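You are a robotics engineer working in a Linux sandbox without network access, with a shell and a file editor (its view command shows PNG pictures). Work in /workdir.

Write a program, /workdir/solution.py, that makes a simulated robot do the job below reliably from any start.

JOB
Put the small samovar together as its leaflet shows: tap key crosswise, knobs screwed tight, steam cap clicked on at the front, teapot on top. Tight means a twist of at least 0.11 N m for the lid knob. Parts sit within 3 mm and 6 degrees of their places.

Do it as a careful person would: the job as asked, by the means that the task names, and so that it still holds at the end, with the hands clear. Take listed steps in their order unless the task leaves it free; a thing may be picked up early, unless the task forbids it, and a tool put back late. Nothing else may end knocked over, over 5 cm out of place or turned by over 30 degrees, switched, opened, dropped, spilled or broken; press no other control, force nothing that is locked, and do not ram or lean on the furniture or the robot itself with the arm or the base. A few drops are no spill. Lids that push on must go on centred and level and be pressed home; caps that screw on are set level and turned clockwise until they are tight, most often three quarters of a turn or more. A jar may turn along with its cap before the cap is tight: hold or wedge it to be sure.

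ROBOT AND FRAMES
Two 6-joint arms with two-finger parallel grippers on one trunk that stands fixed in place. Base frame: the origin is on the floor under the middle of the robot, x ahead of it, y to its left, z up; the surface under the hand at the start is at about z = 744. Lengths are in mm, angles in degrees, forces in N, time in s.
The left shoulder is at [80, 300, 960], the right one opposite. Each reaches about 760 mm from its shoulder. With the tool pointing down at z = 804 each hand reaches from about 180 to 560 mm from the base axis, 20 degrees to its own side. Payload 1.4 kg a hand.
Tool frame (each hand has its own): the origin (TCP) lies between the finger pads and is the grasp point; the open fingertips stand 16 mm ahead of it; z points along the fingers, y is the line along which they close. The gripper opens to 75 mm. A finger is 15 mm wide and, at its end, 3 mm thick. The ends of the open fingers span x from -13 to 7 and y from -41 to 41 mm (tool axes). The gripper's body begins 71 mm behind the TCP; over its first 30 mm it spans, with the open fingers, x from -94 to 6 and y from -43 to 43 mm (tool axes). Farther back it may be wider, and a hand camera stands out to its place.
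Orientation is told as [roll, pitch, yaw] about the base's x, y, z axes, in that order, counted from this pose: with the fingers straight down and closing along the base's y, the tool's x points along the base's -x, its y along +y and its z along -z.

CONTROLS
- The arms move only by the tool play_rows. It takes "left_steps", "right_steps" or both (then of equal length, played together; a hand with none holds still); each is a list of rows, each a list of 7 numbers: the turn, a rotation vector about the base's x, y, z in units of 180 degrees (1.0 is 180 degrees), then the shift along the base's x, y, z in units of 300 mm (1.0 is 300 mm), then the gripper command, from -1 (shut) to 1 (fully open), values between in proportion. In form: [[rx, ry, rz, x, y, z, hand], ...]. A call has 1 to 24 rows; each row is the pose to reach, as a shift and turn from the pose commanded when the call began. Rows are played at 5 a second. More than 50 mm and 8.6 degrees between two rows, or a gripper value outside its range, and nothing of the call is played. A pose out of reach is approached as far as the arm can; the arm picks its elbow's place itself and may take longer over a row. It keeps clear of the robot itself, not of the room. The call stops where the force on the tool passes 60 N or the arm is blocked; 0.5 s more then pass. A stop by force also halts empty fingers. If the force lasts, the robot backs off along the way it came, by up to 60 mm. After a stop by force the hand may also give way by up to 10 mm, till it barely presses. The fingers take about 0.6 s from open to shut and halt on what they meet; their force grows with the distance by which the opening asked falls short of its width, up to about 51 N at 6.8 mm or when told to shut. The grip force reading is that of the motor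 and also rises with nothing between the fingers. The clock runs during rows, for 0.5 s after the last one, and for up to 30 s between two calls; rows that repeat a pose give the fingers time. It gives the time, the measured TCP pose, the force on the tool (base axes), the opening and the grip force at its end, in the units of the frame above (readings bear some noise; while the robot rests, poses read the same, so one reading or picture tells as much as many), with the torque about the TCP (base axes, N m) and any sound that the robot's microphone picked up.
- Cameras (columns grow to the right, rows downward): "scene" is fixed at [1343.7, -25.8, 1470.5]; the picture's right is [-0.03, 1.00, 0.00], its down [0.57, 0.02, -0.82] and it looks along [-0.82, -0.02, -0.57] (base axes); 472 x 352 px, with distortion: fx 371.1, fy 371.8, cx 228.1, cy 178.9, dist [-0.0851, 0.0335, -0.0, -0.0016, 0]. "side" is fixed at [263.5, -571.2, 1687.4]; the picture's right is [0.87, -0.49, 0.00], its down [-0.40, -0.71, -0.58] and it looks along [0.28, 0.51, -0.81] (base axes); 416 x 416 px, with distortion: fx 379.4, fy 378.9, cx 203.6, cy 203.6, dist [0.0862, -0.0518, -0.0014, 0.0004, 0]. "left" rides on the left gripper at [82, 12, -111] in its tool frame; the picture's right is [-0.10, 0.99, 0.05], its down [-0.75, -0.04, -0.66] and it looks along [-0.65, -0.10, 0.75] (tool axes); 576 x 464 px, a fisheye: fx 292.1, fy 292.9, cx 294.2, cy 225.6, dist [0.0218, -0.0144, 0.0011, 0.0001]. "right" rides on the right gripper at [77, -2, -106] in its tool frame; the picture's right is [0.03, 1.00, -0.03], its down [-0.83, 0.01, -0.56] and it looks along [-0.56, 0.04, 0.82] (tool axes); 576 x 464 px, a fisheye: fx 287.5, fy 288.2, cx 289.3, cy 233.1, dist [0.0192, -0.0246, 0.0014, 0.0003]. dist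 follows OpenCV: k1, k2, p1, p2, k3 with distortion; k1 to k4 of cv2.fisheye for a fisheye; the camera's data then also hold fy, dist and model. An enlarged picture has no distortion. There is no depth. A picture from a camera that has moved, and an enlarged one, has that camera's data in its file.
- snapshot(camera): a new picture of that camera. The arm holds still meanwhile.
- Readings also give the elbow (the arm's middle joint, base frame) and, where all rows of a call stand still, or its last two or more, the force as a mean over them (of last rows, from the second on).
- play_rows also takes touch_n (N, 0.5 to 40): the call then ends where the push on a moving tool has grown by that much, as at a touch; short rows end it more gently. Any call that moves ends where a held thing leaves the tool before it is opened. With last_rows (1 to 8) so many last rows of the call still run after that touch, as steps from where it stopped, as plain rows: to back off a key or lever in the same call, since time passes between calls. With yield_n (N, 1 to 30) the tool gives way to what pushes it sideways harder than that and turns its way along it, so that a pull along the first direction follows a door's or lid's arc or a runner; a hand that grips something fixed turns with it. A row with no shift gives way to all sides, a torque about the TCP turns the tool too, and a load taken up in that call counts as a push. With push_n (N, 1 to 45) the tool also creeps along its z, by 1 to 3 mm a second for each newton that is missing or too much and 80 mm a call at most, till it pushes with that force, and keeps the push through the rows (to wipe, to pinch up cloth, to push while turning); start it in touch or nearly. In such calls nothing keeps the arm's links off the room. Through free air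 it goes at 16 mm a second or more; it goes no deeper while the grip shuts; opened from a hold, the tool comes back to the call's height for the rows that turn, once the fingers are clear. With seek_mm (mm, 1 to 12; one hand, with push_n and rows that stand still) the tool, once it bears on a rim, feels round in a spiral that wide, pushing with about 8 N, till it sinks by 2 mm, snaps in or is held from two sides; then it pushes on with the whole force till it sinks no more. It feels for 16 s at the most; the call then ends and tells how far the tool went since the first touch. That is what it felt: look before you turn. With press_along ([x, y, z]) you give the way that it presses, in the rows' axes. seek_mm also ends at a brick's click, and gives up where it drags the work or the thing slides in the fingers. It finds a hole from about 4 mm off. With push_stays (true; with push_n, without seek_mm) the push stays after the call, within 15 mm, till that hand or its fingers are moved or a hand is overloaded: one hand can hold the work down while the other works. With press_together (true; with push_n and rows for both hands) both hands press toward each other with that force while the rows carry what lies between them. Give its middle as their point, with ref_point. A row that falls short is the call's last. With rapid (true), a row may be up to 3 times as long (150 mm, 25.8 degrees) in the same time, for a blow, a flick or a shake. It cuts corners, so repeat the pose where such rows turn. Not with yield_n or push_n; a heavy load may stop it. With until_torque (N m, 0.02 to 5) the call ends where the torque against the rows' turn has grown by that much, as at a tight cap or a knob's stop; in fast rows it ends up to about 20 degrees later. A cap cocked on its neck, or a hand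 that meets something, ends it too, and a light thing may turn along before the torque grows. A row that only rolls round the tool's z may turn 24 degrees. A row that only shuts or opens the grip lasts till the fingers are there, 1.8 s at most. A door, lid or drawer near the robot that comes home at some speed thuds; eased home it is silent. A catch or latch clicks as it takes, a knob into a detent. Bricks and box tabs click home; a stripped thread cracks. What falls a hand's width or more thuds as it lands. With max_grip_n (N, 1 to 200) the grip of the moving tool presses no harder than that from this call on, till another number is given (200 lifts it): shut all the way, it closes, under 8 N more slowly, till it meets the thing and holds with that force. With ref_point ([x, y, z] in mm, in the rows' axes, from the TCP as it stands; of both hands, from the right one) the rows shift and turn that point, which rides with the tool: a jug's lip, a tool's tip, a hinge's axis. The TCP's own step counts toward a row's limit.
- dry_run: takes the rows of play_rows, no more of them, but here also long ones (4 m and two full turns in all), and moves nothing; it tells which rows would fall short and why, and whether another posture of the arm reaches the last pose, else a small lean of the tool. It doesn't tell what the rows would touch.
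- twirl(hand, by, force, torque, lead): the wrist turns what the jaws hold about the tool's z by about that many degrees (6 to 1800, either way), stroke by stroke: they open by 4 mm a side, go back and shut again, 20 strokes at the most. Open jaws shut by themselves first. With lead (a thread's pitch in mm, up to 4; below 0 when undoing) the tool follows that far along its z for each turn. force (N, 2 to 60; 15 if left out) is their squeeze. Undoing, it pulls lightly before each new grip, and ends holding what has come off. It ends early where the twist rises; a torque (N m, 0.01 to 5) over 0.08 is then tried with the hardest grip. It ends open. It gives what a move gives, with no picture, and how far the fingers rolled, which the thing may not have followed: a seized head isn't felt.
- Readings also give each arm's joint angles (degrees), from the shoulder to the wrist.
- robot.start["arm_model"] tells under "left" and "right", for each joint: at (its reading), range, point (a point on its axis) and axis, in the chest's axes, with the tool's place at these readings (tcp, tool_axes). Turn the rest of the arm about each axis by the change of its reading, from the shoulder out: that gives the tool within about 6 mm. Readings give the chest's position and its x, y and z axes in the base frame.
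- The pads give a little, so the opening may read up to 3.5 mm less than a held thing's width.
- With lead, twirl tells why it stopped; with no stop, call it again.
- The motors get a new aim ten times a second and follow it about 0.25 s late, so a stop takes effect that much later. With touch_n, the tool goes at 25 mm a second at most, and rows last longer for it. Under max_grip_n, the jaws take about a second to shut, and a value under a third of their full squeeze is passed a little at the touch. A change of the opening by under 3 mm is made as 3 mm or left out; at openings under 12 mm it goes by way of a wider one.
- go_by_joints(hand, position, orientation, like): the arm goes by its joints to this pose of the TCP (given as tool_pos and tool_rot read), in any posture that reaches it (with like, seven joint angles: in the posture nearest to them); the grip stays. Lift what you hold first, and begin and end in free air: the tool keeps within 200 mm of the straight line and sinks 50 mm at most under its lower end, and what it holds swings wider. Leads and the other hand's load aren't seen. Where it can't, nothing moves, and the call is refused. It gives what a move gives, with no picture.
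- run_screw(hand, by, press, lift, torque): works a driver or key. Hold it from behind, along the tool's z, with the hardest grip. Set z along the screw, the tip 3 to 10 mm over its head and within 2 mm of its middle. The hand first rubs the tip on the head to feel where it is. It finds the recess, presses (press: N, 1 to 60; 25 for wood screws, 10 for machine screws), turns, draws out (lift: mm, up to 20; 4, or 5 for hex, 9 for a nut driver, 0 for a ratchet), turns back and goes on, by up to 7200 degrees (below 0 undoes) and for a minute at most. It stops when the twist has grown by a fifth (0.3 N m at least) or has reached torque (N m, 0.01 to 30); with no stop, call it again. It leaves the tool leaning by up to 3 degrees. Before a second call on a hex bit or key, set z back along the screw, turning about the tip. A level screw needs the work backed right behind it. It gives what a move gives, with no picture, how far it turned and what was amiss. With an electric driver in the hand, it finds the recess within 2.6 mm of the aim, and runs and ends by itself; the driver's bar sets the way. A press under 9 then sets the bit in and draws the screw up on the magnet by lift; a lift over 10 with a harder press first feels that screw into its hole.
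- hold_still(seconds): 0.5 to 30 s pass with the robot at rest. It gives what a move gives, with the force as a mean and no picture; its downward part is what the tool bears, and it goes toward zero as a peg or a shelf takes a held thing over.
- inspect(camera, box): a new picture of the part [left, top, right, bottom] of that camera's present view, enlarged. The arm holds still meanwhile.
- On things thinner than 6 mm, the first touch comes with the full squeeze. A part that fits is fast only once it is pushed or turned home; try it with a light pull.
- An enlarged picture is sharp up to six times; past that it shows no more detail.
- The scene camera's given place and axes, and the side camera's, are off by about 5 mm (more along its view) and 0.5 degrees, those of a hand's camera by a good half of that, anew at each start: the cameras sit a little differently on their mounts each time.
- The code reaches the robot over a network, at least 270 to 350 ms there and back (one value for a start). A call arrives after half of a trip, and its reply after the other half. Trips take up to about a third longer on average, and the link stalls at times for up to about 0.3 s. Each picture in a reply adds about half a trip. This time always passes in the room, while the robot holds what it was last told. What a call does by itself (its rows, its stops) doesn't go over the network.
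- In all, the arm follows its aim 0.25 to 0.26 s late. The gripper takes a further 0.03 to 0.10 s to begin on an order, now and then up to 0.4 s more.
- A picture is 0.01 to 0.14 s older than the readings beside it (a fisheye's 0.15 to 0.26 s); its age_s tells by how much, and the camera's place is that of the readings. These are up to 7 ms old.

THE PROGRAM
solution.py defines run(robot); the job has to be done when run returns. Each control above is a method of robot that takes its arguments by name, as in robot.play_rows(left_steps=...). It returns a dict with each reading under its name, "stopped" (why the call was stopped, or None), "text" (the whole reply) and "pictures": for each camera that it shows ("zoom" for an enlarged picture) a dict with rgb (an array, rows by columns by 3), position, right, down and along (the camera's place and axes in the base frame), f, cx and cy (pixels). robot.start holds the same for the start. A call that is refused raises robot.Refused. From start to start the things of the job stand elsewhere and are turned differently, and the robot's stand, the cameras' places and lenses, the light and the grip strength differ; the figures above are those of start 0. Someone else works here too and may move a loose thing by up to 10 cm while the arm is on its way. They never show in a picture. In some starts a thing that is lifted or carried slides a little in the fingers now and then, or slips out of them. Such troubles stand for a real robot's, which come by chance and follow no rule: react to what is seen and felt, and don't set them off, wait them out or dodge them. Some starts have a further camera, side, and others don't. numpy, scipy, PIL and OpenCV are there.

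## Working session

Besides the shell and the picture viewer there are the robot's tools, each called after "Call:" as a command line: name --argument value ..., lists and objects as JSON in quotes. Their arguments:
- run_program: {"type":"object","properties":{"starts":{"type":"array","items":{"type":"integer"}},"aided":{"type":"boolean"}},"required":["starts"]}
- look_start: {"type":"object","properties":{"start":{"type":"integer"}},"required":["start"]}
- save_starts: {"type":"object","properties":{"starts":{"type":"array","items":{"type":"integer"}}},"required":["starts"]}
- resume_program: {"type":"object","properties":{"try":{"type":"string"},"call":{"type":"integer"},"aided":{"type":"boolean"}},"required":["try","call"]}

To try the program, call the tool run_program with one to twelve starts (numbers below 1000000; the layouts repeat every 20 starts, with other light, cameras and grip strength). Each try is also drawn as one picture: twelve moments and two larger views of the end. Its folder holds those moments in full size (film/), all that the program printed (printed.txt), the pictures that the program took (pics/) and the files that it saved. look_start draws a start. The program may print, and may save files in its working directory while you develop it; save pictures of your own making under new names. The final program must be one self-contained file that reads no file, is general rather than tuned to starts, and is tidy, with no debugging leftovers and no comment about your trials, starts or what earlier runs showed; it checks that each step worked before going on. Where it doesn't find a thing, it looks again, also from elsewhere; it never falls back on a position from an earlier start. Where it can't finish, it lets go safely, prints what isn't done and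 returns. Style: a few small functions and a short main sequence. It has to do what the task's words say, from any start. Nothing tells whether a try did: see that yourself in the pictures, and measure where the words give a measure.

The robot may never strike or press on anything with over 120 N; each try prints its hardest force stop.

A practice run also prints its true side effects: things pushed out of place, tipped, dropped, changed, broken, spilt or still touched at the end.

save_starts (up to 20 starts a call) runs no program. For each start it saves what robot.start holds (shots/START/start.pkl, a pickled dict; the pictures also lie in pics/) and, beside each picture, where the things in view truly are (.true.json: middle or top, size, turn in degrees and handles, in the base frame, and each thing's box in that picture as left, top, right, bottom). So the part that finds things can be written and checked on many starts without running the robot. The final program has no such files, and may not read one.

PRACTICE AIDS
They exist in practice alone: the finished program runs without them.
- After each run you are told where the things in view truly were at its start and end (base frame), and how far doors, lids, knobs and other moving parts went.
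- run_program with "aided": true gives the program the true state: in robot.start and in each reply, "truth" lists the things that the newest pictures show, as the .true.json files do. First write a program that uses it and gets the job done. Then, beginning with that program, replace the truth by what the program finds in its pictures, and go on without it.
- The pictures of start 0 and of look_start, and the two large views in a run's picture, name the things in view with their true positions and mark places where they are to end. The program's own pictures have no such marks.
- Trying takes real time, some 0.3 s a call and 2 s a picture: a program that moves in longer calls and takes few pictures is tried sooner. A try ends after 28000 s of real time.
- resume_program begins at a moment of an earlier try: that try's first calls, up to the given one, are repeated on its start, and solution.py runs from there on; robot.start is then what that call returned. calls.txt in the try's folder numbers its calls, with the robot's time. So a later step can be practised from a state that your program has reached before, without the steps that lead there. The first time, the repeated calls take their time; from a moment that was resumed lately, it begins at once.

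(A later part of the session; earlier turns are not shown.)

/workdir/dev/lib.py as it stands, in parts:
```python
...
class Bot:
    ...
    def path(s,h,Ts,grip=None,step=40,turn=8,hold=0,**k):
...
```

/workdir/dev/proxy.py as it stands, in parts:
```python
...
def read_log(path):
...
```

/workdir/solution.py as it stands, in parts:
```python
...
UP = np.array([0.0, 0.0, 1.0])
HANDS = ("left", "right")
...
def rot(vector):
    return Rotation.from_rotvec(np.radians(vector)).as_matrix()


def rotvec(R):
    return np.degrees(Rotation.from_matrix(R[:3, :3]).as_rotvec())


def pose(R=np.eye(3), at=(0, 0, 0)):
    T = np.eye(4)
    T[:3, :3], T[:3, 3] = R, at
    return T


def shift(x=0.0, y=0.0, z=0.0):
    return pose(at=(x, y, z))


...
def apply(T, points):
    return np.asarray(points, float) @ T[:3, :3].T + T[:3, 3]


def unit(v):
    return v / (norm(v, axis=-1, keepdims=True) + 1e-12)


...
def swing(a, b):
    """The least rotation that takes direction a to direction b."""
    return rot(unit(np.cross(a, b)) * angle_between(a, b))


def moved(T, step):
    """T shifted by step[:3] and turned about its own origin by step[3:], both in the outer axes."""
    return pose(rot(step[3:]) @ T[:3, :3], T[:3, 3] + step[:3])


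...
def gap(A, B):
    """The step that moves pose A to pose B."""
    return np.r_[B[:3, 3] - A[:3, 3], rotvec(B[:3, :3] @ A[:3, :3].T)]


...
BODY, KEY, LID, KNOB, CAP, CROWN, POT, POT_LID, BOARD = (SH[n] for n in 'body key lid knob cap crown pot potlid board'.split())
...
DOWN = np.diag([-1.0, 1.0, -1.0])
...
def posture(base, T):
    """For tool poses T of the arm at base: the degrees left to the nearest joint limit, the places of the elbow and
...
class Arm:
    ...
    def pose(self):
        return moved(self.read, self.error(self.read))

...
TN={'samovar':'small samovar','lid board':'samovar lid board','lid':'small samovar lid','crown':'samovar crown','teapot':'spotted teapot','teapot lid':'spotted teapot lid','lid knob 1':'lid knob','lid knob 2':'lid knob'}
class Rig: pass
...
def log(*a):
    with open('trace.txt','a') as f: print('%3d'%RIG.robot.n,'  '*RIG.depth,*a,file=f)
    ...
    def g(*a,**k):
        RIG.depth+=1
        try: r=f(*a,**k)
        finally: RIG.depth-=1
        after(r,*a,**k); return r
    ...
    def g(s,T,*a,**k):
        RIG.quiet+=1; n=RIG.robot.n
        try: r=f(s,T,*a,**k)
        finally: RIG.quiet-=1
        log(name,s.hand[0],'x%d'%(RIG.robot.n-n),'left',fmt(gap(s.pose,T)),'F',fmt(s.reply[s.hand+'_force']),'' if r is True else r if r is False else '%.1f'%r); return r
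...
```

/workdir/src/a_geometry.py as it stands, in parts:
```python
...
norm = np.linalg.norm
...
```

View /workdir/start0/pics/000_scene.png

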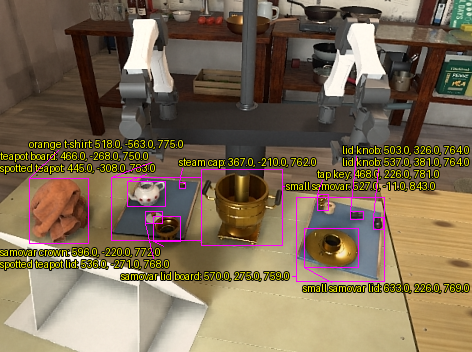

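```bash
cd /workdir && ls runs/013_start14 runs/013_start14/fits | head -80; cat runs/013_start14/trace.txt | cut -c1-200; cat dev/proxy.py dev/truth.py
```

```text
runs/013_start14:
calls.txt
cp_017.pkl
cp_055.pkl
cp_057.pkl
cp_104.pkl
cp_106.pkl
cp_147.pkl
film
film.png
fits
log.pks
pics
printed.txt
solution.py
trace.txt

runs/013_start14/fits:
019_see_samovar.jpg
021_see_samovar.jpg
024_see_tapkey.jpg
026_see_tapkey.jpg
032_held_tapkey.jpg
034_held_tapkey.jpg
036_see_samovar.jpg
039_held_tapkey.jpg
041_see_samovar.jpg
054_held_tapkey.jpg
055_see_samovar.jpg
060_see_lid.jpg
062_see_lid.jpg
064_see_lid.jpg
066_see_lid.jpg
076_held_lid.jpg
078_held_lid.jpg
080_see_samovar.jpg
083_held_lid.jpg
085_see_samovar.jpg
103_held_lid.jpg
104_see_samovar.jpg
109_see_samovar.jpg
111_see_samovar.jpg
114_see_lidknob1.jpg
116_see_lidknob1.jpg
124_held_lidknob1.jpg
126_held_lidknob1.jpg
128_see_lid.jpg
131_held_lidknob1.jpg
133_see_lid.jpg
146_held_lidknob1.jpg
147_see_lid.jpg
  5  play l 14 [-76.7 330.0 34.4 13.9 -22.4 64.2]  g75 -> open 75.0 F [0.4 -0.9 -0.4] Mz -0.07
  6  play r 16 [-92.0 -397.2 34.4 -14.1 -21.4 -64.0]  g75 -> open 75.0 F [-0.6 2.3 -1.5] Mz 0.04
 10  samovar err[-0.6 -10.5 4.4] yaw-1 tilt0/0 level 734.3
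 12  lid board 
 14  teapot board err[-5.1 -5.9 -1.6] yaw-1 tilt0/0
 15  find lid 0.62 err[0.3 -11.4 -2.1] yaw-0 tilt0/0
 16  find teapot 0.49 err[-3.6 -11.0 -1.7] yaw-1 tilt0/0
 16  find crown 0.63 err[-3.6 -12.2 -1.7] yaw0 tilt0/0
 16  find tap key 0.43 err[-1.4 -9.6 -1.8] yaw-3 tilt0/0
 16  find teapot lid 0.85 err[-4.9 -12.8 -1.6] yaw0 tilt0/0
 16  find lid knob 1 0.44 err[-0.6 -10.2 -1.0] yaw0 tilt0/0
 17  find lid knob 2 0.41 err[-0.2 -10.0 -1.0] yaw0 tilt0/0
 17  find steam cap 0.63 err[-4.8 -10.9 -1.3] yaw0 tilt0/0
 17  === checkpoint survey
 17  plan tap key left lean 25.0 w 6.0 cost 0.2 
 18  play l 19 [78.3 -681.8 -36.4 3.9 -10.0 -87.5]  g75 -> open 75.0 F [-3.2 5.4 -3.6] Mz 0.04
 19  see l samovar 0.45/431 off [-3.4 -3.7 -6.5] slack [1.9 -0.2 0.6] err[-0.6 -10.5 4.4] yaw1 tilt0/0
 20  play l 8 [67.6 65.5 6.9 -0.8 -1.7 -45.6]  g75 -> open 75.0 F [-2.0 0.0 -0.3] Mz 0.07
 21  see l samovar 0.47/431 off [-3.6 -3.8 -5.9] slack [1.6 -0.0 1.2] err[-0.6 -10.5 4.4] yaw1 tilt0/0
 22  play l 1 [0.0 0.0 0.0 0.0 0.0 0.0]  g20 -> open 19.7 F [0.6 -0.5 0.5] Mz 0.03
 23  play l 7 [-89.2 119.5 -163.1 7.5 6.8 26.1]  g20 -> open 19.7 F [1.9 -2.9 1.3] Mz -0.01
 24  see l tap key 0.48/509 off [-3.9 -2.1 -1.6] slack [1.7 0.2 1.2] err[-1.4 -9.6 -1.8] yaw0 tilt0/0
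 24  plan tap key left lean 25.0 w 6.0 cost 0.2 
 25  play l 3 [6.5 -5.5 -48.5 0.1 -0.7 4.2]  g20 -> open 19.7 F [0.0 0.1 2.5] Mz -0.09
 26  see l tap key 0.50/534 off [-1.6 -2.2 -4.7] slack [1.6 0.1 1.2] err[-1.4 -9.6 -1.8] yaw-0 tilt0/0
 27  settle l x1 left [0.4 0.1 2.5 -0.3 0.1 -0.1] F [0.1 -0.2 1.0] 
 29  settle l x2 left [0.7 -0.4 1.0 -0.1 -0.3 -0.1] F [-3.1 1.5 2.8] 
 30  play l 1 [0.0 0.0 0.0 0.0 0.0 0.0] {'max_grip_n': 30.0} g0 -> open 5.3 F [-0.1 0.0 1.0] Mz 0.01
 31  play l 4 [0.0 0.0 30.0 -0.0 -0.0 0.0]  g0 -> open 5.3 F [-0.1 0.5 -1.2] Mz 0.00
 32  held tap key 0.43/407 hold [3.5 0.0 21.0] axis [-43.0 -0.4 -90.3] to goal [-200.6 -50.9 -30.2 1.0 1.0 57.7]
 33  play l 9 [29.0 -202.7 80.0 -0.6 -1.2 -57.7]  g0 -> open 5.3 F [-2.9 6.5 -0.8] Mz 0.07
 34  held tap key 0.45/409 hold [3.6 -0.0 20.7] axis [-43.4 -0.7 -90.1] to goal [-0.3 1.2 54.4 -0.5 0.2 -0.1]
 36  see l samovar 0.45/842 off [0.9 -2.3 -5.8] slack [1.7 -0.3 0.7] err[-0.6 -10.5 4.4] yaw1 tilt0/0
 38  settle l x2 left [-1.0 0.7 1.0 -0.1 0.2 -0.1] F [0.1 -0.9 0.6] 
 39  held tap key 0.46/409 hold [3.4 -0.0 21.0] axis [-43.4 -0.7 -90.1] to goal [0.8 1.2 28.2 -0.2 0.0 -0.0]
 41  see l samovar 0.41/828 off [0.7 -2.4 -6.1] slack [1.6 -0.4 0.7] err[-0.6 -10.5 4.4] yaw1 tilt0/0
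 52  lower l x11 left [0.4 0.3 0.1 0.0 0.1 0.1] F [0.9 -0.8 4.2] -0.1
 53  play l 2 [0.0 0.0 7.2 0.0 0.0 0.0]  g0 -> open 5.3 F [-1.4 1.7 1.5] Mz -0.02
 54  held tap key 0.40/335 hold [3.2 -0.2 21.3] axis [-42.9 -0.5 -90.3] to goal [0.6 0.1 0.2 -0.4 0.2 -0.1]
 55  see l samovar 0.46/431 off [0.3 -2.4 -6.0] slack [1.6 -0.4 0.8] err[-0.6 -10.5 4.4] yaw1 tilt0/0
 55  === checkpoint tap key held
 56  play l 1 [0.0 0.0 0.0 0.0 0.0 0.0]  g20 -> open 20.3 F [1.0 0.6 1.4] Mz -0.01
 57  play l 4 [0.9 6.7 29.2 0.0 -0.0 0.0]  g20 -> open 20.3 F [-3.4 0.1 -3.4] Mz 0.08
 57  === checkpoint tap key
 57  plan lid left lean 40.0 w 49.0 cost 3.1 
 58  play l 1 [0.0 0.0 0.0 0.0 0.0 0.0]  g63 -> open 63.4 F [-0.8 -0.9 -0.5] Mz 0.01
 59  play l 10 [128.0 294.1 -30.2 -13.9 -3.5 32.4]  g63 -> open 63.4 F [-6.3 -1.4 0.6] Mz 0.06
 60  see l lid 0.30/437 off [0.4 -12.8 -6.6] slack [1.6 -0.2 1.0] err[0.3 -11.4 -2.1] yaw179 tilt0/0
 60  plan lid left lean 40.0 w 49.0 cost 3.3 
 61  play l 17 [-6.5 -32.4 -5.5 -3.8 1.5 119.2]  g63 -> open 63.4 F [-2.2 2.8 -0.4] Mz -0.06
 62  see l lid 0.58/435 off [-0.7 -9.2 -4.5] slack [1.6 -0.1 0.9] err[0.3 -11.4 -2.1] yaw-1 tilt0/0
 62  plan lid left lean 40.0 w 49.0 cost 3.1 
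 63  play l 17 [4.6 38.5 -1.2 3.9 -0.6 -119.4]  g63 -> open 63.4 F [-1.9 -1.2 -0.7] Mz 0.09
 64  see l lid 0.63/440 off [0.0 -10.7 -4.9] slack [1.5 -0.0 1.0] err[0.3 -11.4 -2.1] yaw0 tilt0/0
 64  plan lid left lean 40.0 w 49.0 cost 3.1 
 65  play l 3 [4.4 -5.8 -44.3 -0.3 0.6 1.2]  g63 -> open 63.4 F [-2.4 0.5 1.0] Mz -0.04
 66  see l lid 0.57/441 off [0.6 -8.5 -5.1] slack [1.5 -0.0 1.0] err[0.3 -11.4 -2.1] yaw0 tilt0/0
 67  settle l x1 left [0.1 1.0 -0.2 0.0 0.3 0.1] F [0.3 0.1 1.3] 
 73  settle l x6 left [0.2 -0.3 -0.1 0.2 0.2 0.1] F [-4.7 0.0 1.0] 
 74  play l 1 [0.0 0.0 0.0 0.0 0.0 0.0] {'max_grip_n': 30.0} g0 -> open 47.8 F [0.8 -0.1 -1.6] Mz 0.02
 75  play l 4 [0.0 0.0 30.0 0.0 0.0 -0.0]  g0 -> open 47.8 F [0.5 -1.3 -3.7] Mz -0.02
 76  held lid 0.49/441 hold [5.9 0.1 16.5] axis [-64.3 -0.4 -76.6] to goal [-298.2 -10.4 -115.1 -0.1 1.3 -46.2]
 77  play l 12 [-30.0 -301.1 198.5 -1.3 -0.1 46.2]  g0 -> open 47.8 F [-4.4 5.8 -5.0] Mz -0.12
 78  held lid 0.46/440 hold [5.9 0.1 16.5] axis [-64.3 -0.4 -76.6] to goal [-4.5 2.4 84.0 2.9 0.3 -0.2]
 80  see l samovar 0.44/313 off [-5.4 -3.0 -7.4] slack [1.7 0.0 1.2] err[-3.6 -10.5 4.4] yaw-0 tilt0/0
 82  settle l x2 left [-0.5 0.4 1.5 0.1 -0.0 -0.1] F [2.6 -3.2 -0.7] 
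 83  held lid 0.46/437 hold [5.9 0.1 16.5] axis [-64.3 -0.4 -76.6] to goal [0.7 0.3 62.0 -0.3 -0.1 0.1]
 85  see l samovar 0.44/314 off [-6.4 -4.3 -8.7] slack [1.8 0.1 1.3] err[-3.6 -10.5 4.4] yaw0 tilt0/0
101  lower l x16 left [-0.7 0.3 -0.1 0.5 1.0 0.0] F [-0.4 -1.7 2.5] 0.1
102  play l 2 [0.0 0.0 7.0 0.0 0.0 0.0]  g0 -> open 47.6 F [-1.5 1.6 -1.5] Mz -0.02
103  held lid 0.31/341 hold [6.9 0.4 15.1] axis [-62.8 -0.6 -77.8] to goal [-0.6 -0.0 1.0 -0.8 -2.2 1.0]
104  see l samovar 0.34/285 off [-6.3 -4.1 -9.5] slack [1.6 -0.0 1.2] err[-3.6 -10.5 4.4] yaw0 tilt0/0
104  === checkpoint lid held
105  play l 1 [0.0 0.0 0.0 0.0 0.0 0.0]  g63 -> open 62.6 F [-1.7 0.2 0.4] Mz -0.02
106  play l 4 [-10.1 3.6 28.0 -0.0 0.0 -0.0]  g63 -> open 62.6 F [0.7 0.0 -0.4] Mz 0.00
106  === checkpoint lid
106  plan lid knob 1 right lean 25.0 w 22.6 cost 0.0 
107  play l 23 [-178.1 726.3 119.6 -5.3 17.4 82.7]  g63 -> open 62.6 F [-3.4 -7.5 -6.6] Mz -0.06
108  play r 17 [118.3 430.4 -35.9 -1.1 -11.9 118.5]  g75 -> open 75.0 F [-0.9 -0.6 -1.8] Mz -0.06
109  see r samovar 0.27/378 off [-4.5 -17.9 -16.5] slack [4.0 1.8 -0.2] err[-3.6 -10.5 4.4] yaw3 tilt0/0
110  play r 7 [-41.4 102.3 17.8 4.4 -0.7 -43.2]  g75 -> open 75.0 F [-0.9 -4.5 -3.4] Mz 0.14
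111  see r samovar 0.37/332 off [-1.1 -24.5 -10.4] slack [3.5 2.2 0.6] err[-3.6 -10.5 4.4] yaw1 tilt0/0
112  play r 1 [0.0 0.0 0.0 0.0 0.0 0.0]  g37 -> open 37.0 F [-0.4 -1.5 -1.1] Mz 0.01
113  play r 10 [-20.6 270.2 -185.9 -7.2 7.1 50.7]  g37 -> open 37.0 F [-3.8 -8.6 -0.5] Mz -0.04
114  see r lid knob 1 0.55/522 off [10.4 -27.6 -14.5] slack [3.9 2.3 0.6] err[-0.6 -10.2 -1.0] yaw0 tilt0/0
114  plan lid knob 1 right lean 25.0 w 22.6 cost 0.0 
115  play r 3 [-9.1 10.0 -43.4 0.6 -0.2 0.9]  g37 -> open 37.0 F [0.2 -2.3 1.2] Mz 0.02
116  see r lid knob 1 0.60/562 off [10.9 -27.9 -15.9] slack [4.4 2.4 0.6] err[-0.6 -10.2 -1.0] yaw0 tilt0/0
117  settle r x1 left [0.6 -0.8 1.7 0.1 0.0 -0.2] F [4.3 7.6 0.1] 
121  settle r x4 left [0.1 0.4 1.2 0.1 0.0 0.0] F [1.4 3.4 0.3] 
122  play r 1 [0.0 0.0 0.0 0.0 0.0 0.0] {'max_grip_n': 30.0} g0 -> open 21.8 F [-0.7 -2.9 1.4] Mz -0.02
123  play r 4 [0.0 0.0 30.0 -0.0 0.0 0.0]  g0 -> open 21.8 F [-2.5 -6.3 -0.9] Mz -0.03
124  held lid knob 1 0.60/559 hold [-0.4 0.1 13.8] axis [-41.9 -0.3 -90.8] to goal [-191.3 -157.0 -119.6 -0.7 0.6 0.0]
125  play r 9 [129.0 -204.5 168.7 -0.8 -5.2 -1.0]  g0 -> open 21.8 F [-8.1 -4.5 -3.9] Mz -0.09
126  held lid knob 1 0.60/559 hold [-0.5 0.1 13.9] axis [-41.9 -0.3 -90.8] to goal [-3.8 0.9 45.3 -0.2 -2.4 0.0]
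128  see r lid 0.54/444 off [-6.5 -20.0 -12.3] slack [4.5 2.5 0.9] err[-6.0 -8.3 -1.3] yaw0 tilt0/0
130  settle r x2 left [1.2 -0.9 -2.6 -0.2 0.0 -0.1] F [3.5 2.0 1.4] 
131  held lid knob 1 0.60/559 hold [-0.4 0.1 13.9] axis [-41.9 -0.3 -90.8] to goal [-0.6 -1.0 21.5 0.2 -0.1 0.0]
133  see r lid 0.49/550 off [-6.3 -19.0 -12.0] slack [4.5 2.6 1.1] err[-6.0 -8.3 -1.3] yaw-0 tilt0/0
144  lower r x11 left [0.4 -1.2 -2.8 -0.8 0.8 0.0] F [-0.1 -0.7 6.8] 2.8
145  play r 3 [0.0 0.0 15.1 0.0 0.0 0.0]  g0 -> open 21.8 F [-5.0 -4.0 -1.8] Mz 0.04
146  held lid knob 1 0.51/544 hold [-0.3 0.1 13.7] axis [-42.1 -0.3 -90.7] to goal [1.2 -1.8 4.1 0.3 -0.2 0.0]
147  see r lid 0.33/317 off [-4.4 -19.0 -10.5] slack [4.5 2.8 0.9] err[-4.0 -7.3 -1.3] yaw1 tilt0/0
147  === checkpoint lid knob 1 held
import pickle, cv2, numpy as np
class Proxy:
    """Logs every call; pictures are kept as JPEG."""
    def __init__(s,robot): s.r=robot; s.start=robot.start; s.Refused=robot.Refused; s.st=robot.start; s.tag=''; s.f=open('log.pks','wb'); s.n=0; s.truth=robot.start.get('truth'); s.extra=None
    def __getattr__(s,name):
        def call(**k):
            r=getattr(s.r,name)(**k); s.n+=1
            if 'left_tool_pos' in r: s.st=r
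            if r.get('truth'): s.truth=r['truth']
            e=dict(call=name,args=k,n=s.n,name=s.tag,cam=k.get('camera'),text=r.get('text'),truth=r.get('truth'),st={a:b for a,b in s.st.items() if a not in('pictures','arm_model','truth')})
            for d in (r.get('pictures') or {}).values():
                e['pic']={**d,'rgb':cv2.imencode('.jpg',d['rgb'],[1,96,cv2.IMWRITE_JPEG_SAMPLING_FACTOR,cv2.IMWRITE_JPEG_SAMPLING_FACTOR_444])[1]}
            s.note(e); return r
        return call
    def note(s,e): pickle.dump(e,s.f); s.f.flush()
def read_log(path):
    out=[]
    with open(path,'rb') as f:
        while 1:
            try: e=pickle.load(f)
            except (EOFError,pickle.UnpicklingError): return out
            if 'pic' in e: e['pic']['rgb']=cv2.imdecode(e['pic']['rgb'],1)
            out.append(e)
import json,os
def truth(i):
    T={}
    for c in ['scene','side','left','right']:
        try: t=json.load(open(f'/workdir/shots/{i}/pics/000_{c}.true.json'))['things']
        except: continue
        for x in t: T[(x['name'],tuple(x['centre']))]=x
    o={}
    for x in T.values(): o.setdefault(x['name'],[]).append(x)
    return o
if __name__=='__main__':
  ids=sorted((int(x) for x in os.listdir('/workdir/shots')),key=lambda i:(i%20,i))
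  for i in ids:
    T=truth(i)
    def f(n): return ' '.join('(%d,%d %d%s)'%(*x['centre'][:2],x['yaw'],' T%d'%x['tilt'] if x['tilt'] else '') for x in T.get(n,[]))
    print(i,'S'+f('small samovar'),'key'+f('tap key'),'lid'+f('small samovar lid'),'kn'+f('lid knob'),'cap'+f('steam cap'),'cr'+f('samovar crown'),'pot'+f('spotted teapot'),'pl'+f('spotted teapot lid'), '' if os.path.exists(f'/workdir/shots/{i}/pics/000_side.png') else 'NOSIDE')
```

```bash
cd /workdir && cat dev/core.py; cat > dev/t_stiff.py <<'E'
import sys; sys.path.insert(0,'/workdir/dev'); sys.path.insert(0,'/workdir')
from solution import *
from proxy import read_log
np.set_printoptions(precision=3,suppress=True,linewidth=200)
def jac(base,T):
    _,P,A=posture(base,T); out=unit((P[2]-base)*[1,1,0])
    ax=[UP,A[:,0],A[:,0],A[:,0],A[:,1],A[:,2]]; pt=[base,base+20*out,P[0],P[1],P[2],P[2]]
    return np.array([np.r_[np.cross(a,T[:3,3]-p)/1000,a] for a,p in zip(ax,pt)]).T
def rd(st,h): return pose(Rotation.from_euler('xyz',st[h+'_tool_rot'],degrees=True).as_matrix()@DOWN,st[h+'_tool_pos'])
def data(path,h):
    base=np.array([60,300*(1 if h=='left' else -1),960.]); C=None; out=[]; prev=None
    for e in read_log(path):
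        if 'st' not in e: continue
        R=rd(e['st'],h)
        if C is None: C=R
        if e['call']=='play_rows' and h+'_steps' in e['args']:
            r=np.array(e['args'][h+'_steps'][-1]); C=moved(C,np.r_[r[3:6]*300,r[:3]*180])
            if e['st']['stopped']: break
            J=jac(base,R); g=gap(R,C); dq=np.linalg.solve(J,np.r_[g[:3]/1000,np.radians(g[3:])])
            tau=-J.T@np.r_[e['st'][h+'_force'],e['st'][h+'_moment']]
            out.append(np.r_[np.degrees(dq),tau,e['st'][h+'_joint angles']])
    return np.array(out)
if __name__=='__main__':
  for run,h in [('013_start14','left'),('013_start14','right'),('011_start7','left'),('011_start7','right'),('015_start14','right'),('016_start14','right'),('017_start14','right')]:
    D=data(f'/workdir/runs/{run}/log.pks',h)
    if len(D)<10: continue
    o=[]
    for j in range(6):
        p=np.polyfit(D[:,j],D[:,6+j],1); o.append([p[0],p[1],np.std(D[:,6+j]-np.polyval(p,D[:,j])),*np.percentile(D[:,j],[5,95])])
    print(run,h,len(D)); print(np.array(o).T)
E
python dev/t_stiff.py
```

```text
import os
os.environ['OPENBLAS_NUM_THREADS']='1'
for f in ('a_geometry','c_vision'): exec(compile(open(f'/workdir/src/{f}.py').read(),f'/workdir/src/{f}.py','exec'))
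cv2.setNumThreads(1)
013_start14 left 65
[[ 1.479  0.605  1.785 -0.474  0.151  0.154]
 [ 0.088 -0.021  0.279 -0.196 -0.056  0.019]
 [ 0.341  0.619  0.955  0.714  0.149  0.102]
 [-0.162 -1.098 -0.666 -1.63  -0.447 -0.333]
 [ 0.282  0.608  0.305  0.5    0.414  0.266]]
013_start14 right 28
[[ 1.101  1.434  2.068 -0.672 -0.02   0.28 ]
 [ 0.084 -0.378  0.081 -0.366 -0.013  0.01 ]
 [ 0.238  0.929  1.166  0.986  0.113  0.078]
 [-0.191 -0.082 -0.967 -1.257 -0.235 -0.259]
 [ 0.231  1.207  0.948  0.807  0.303  0.309]]
011_start7 left 52
[[ 0.667  0.778  1.467  0.086  0.138  0.016]
 [-0.003 -0.248  0.053 -0.108  0.004  0.004]
 [ 0.291  0.686  1.167  0.818  0.121  0.07 ]
 [-0.262 -1.066 -0.701 -1.118 -0.456 -0.441]
 [ 0.316  0.647  0.279  0.277  0.203  0.298]]
015_start14 right 105
[[ 0.107 -0.237  0.316 -0.062  0.162  0.364]
 [-0.033 -0.231 -0.508 -0.413 -0.048  0.074]
 [ 0.391  0.65   1.32   0.953  0.114  0.136]
 [-0.226 -0.494 -1.614 -0.453 -0.034 -0.595]
 [ 0.153  0.795  0.569  2.147  0.895  0.246]]
016_start14 right 36
[[ 2.007 -0.299  0.893 -0.174  0.17   0.258]
 [-0.305  0.5    0.149 -0.037 -0.24   0.035]
 [ 0.405  0.607  1.28   1.068  0.12   0.167]
 [ 0.166  0.123 -1.156 -1.049 -0.658 -0.063]
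 [ 0.691  0.837  1.031  3.367  1.699  0.861]]
017_start14 right 120
[[ 1.458  1.831  1.105  0.097  0.169  0.141]
 [-0.259  0.837 -0.515  0.199 -0.148 -0.003]
 [ 0.323  0.936  0.823  0.518  0.137  0.079]
 [-0.819 -0.356  0.662 -1.898 -3.993 -0.316]
 [ 0.292  4.042  5.648 10.529  2.12   3.686]]
```

```bash
cd /workdir && python -c "import matplotlib; print(matplotlib.__version__)"; cat > /tmp/a.py <<'E'
import sys; sys.path.insert(0,'/workdir/dev')
from t_stiff import *
W,H=520,130
im=np.full((6*H,3*W,3),255,np.uint8)
for c,(run,h) in enumerate([('013_start14','left'),('013_start14','right'),('011_start7','left')]):
    D=data(f'/workdir/runs/{run}/log.pks',h)
    base=np.array([60,300*(1 if h=='left' else -1),960.])
    Rs=[rd(e['st'],h) for e in read_log(f'/workdir/runs/{run}/log.pks') if e['call']=='play_rows' and h+'_steps' in e['args']]
    for i in range(1,len(D)):
        g=gap(Rs[i-1],Rs[i]); mv=np.degrees(np.linalg.solve(jac(base,Rs[i]),np.r_[g[:3]/1000,np.radians(g[3:])]))
        for j in range(6):
            col=(0,0,255) if mv[j]>.2 else (255,0,0) if mv[j]<-.2 else (150,150,150)
            cv2.circle(im,(int(c*W+10+i*(W-20)/len(D)),int(j*H+H/2-D[i,j]*35)),3,col,-1 if norm(g[:3])<70 else 1)
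    for j in range(6):
        for v in(-1,0,1): cv2.line(im,(c*W+5,int(j*H+H/2-35*v)),(c*W+W-5,int(j*H+H/2-35*v)),(0,0,0) if v==0 else (220,220,220))
cv2.imwrite('/tmp/o.png',im)
E
python /tmp/a.py
```

```text
Traceback (most recent call last):
  File "<string>", line 1, in <module>
    import matplotlib; print(matplotlib.__version__)
    ^^^^^^^^^^^^^^^^^
ModuleNotFoundError: No module named 'matplotlib'
```

View /tmp/o.png

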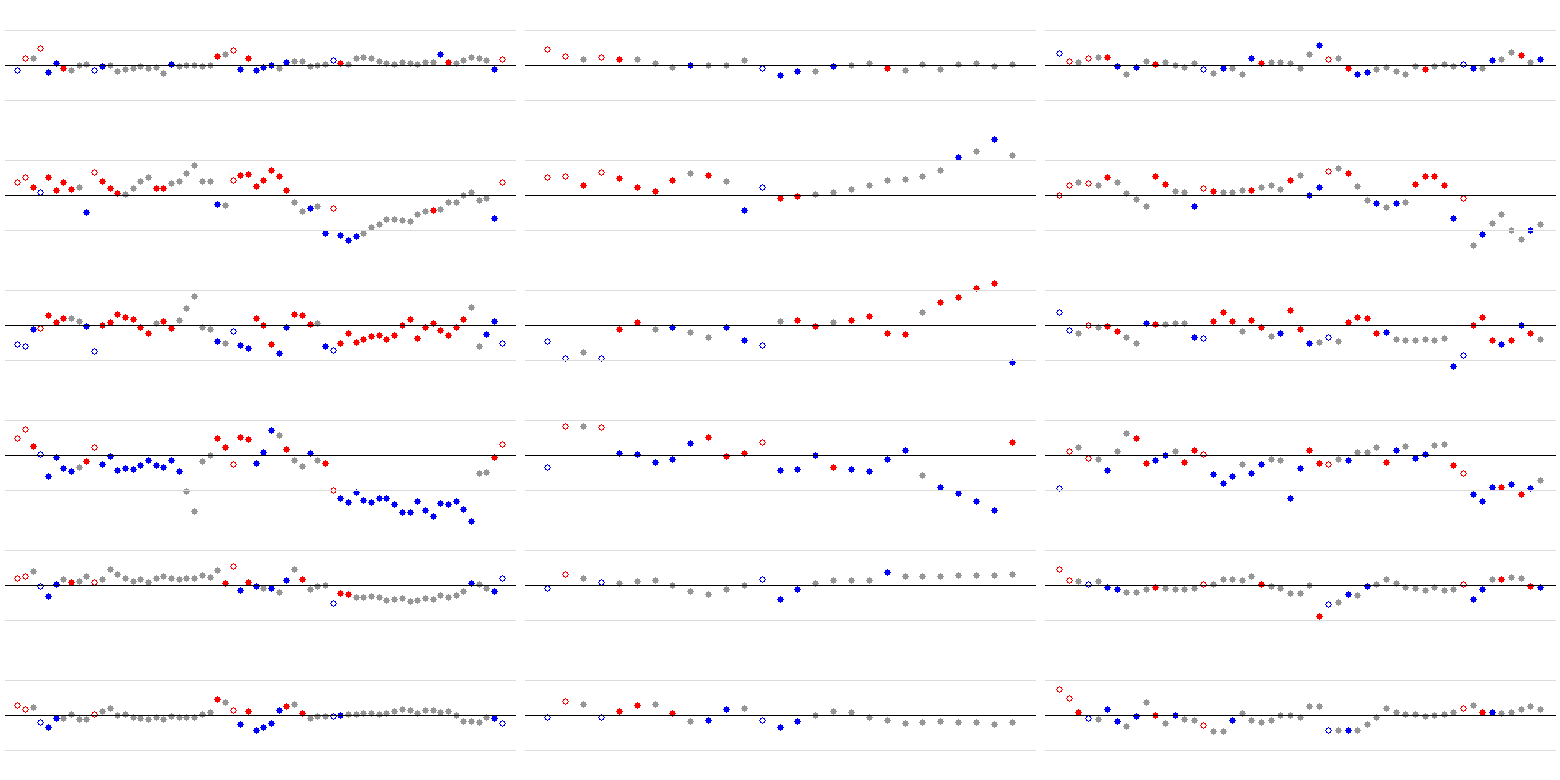

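```bash
cd /workdir && cat > dev/t_slack.py <<'E'
import sys; sys.path.insert(0,'/workdir/dev'); sys.path.insert(0,'/workdir')
from solution import *
from proxy import read_log
from scipy.optimize import least_squares
np.set_printoptions(precision=1,suppress=True,linewidth=200)
def joints(base,T):
    _,(e,w,h),A=posture(base,T); a,p,z=A.T
    return np.array([base,base+20*np.cross(a,UP),e,w,h,h]),np.array([UP,a,a,a,p,z])
def bent(base,T,ang):
    for p,a,t in reversed(list(zip(*joints(base,T),ang))): T=shift(*p)@pose(rot(t*a))@shift(*-p)@T
    return T
SHP={'samovar':BODY,'tap key':KEY,'lid':LID,'lid knob 1':KNOB,'lid knob 2':KNOB,'steam cap':CAP,'crown':CROWN,'teapot':POT,'teapot lid':POT_LID}
for run in sys.argv[1:]:
  L=read_log(f'/workdir/runs/{run}/log.pks')
  for h in HANDS:
    base=np.array([60,300*(1 if h=='left' else -1),960.]); obs=[]; tr=None
    for e in L:
        tr=e.get('truth') or tr
        if e['call']=='see' and e['hand']==h and e['match']>.35 and e['pose'][2,2]>.98:
            sh=SHP[e['thing']]; c=apply(e['pose'],sh.centre); ts=[t for t in tr if t['name']==TN.get(e['thing'],e['thing'])]
            if ts: t=min(ts,key=lambda t:norm(t['centre']-c)); obs.append((e['read'],e['mount']@e['rel'],sh.centre*[1,1,0],np.r_[t['centre'][:2],t['foot_top_z'][0]]))
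    if len(obs)<5: continue
    for name,sg in (('wrist',[1e-3,1e-3,1e-3,3,3,3]),('all',[1,1,1,2,2,2])):
        def res(x):
            o=[]
            for R,rel,c,p in obs:
                T=bent(base,R,x[:6])@rel; o.append(np.r_[apply(T,c)+x[6:]-p,2*rotvec(swing(UP,T[:3,2]))[:2]])
            return np.array(o)
        s=least_squares(lambda x:np.r_[res(x).ravel(),x[:6]/sg,x[6:]/(30 if name=='wrist' else 2)],np.zeros(9))
        print(run,h,len(obs),name,s.x,'rms',np.sqrt((res(s.x)**2).mean(0))/[1,1,1,2,2])
E
python dev/t_slack.py 013_start14 013_start7 011_start7 2>&1 | tail -20
```

```text
013_start14 left 12 wrist [-0.   0.  -0.   1.9  0.4  1.   6.3  3.  -1.5] rms [1.7 1.2 1.6 0.3 0.5]
013_start14 left 12 all [-0.1  0.8 -0.9  2.2  0.1  0.9  4.2  3.6 -0.3] rms [1.7 1.4 1.  0.2 0.5]
013_start14 right 5 wrist [ 0.   0.   0.   4.5  2.7  2.4 13.   3.6 -5.8] rms [0.6 1.6 2.3 0.3 0.3]
013_start14 right 5 all [-0.8  1.4  0.   3.   2.6  1.7  4.6  4.3  2.7] rms [0.9 1.7 0.6 0.3 0.3]
013_start7 left 5 wrist [ 0.   0.   0.  -0.5 -0.1  1.7 -6.1 -3.3  0.7] rms [1.5 1.9 2.  0.4 0.5]
013_start7 left 5 all [ 0.2 -0.1  0.2 -0.5  0.2  1.7 -4.8 -3.4  1.3] rms [1.3 1.8 1.9 0.2 0.8]
011_start7 left 18 wrist [-0.   0.  -0.  -0.8  0.4  0.8 -3.3 -1.6  0.5] rms [1.8 0.9 1.6 0.4 0.6]
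011_start7 left 18 all [-0.8  0.7 -0.7 -0.7  0.   1.  -3.   2.6  1.7] rms [1.1 1.  1.2 0.2 0.4]
```

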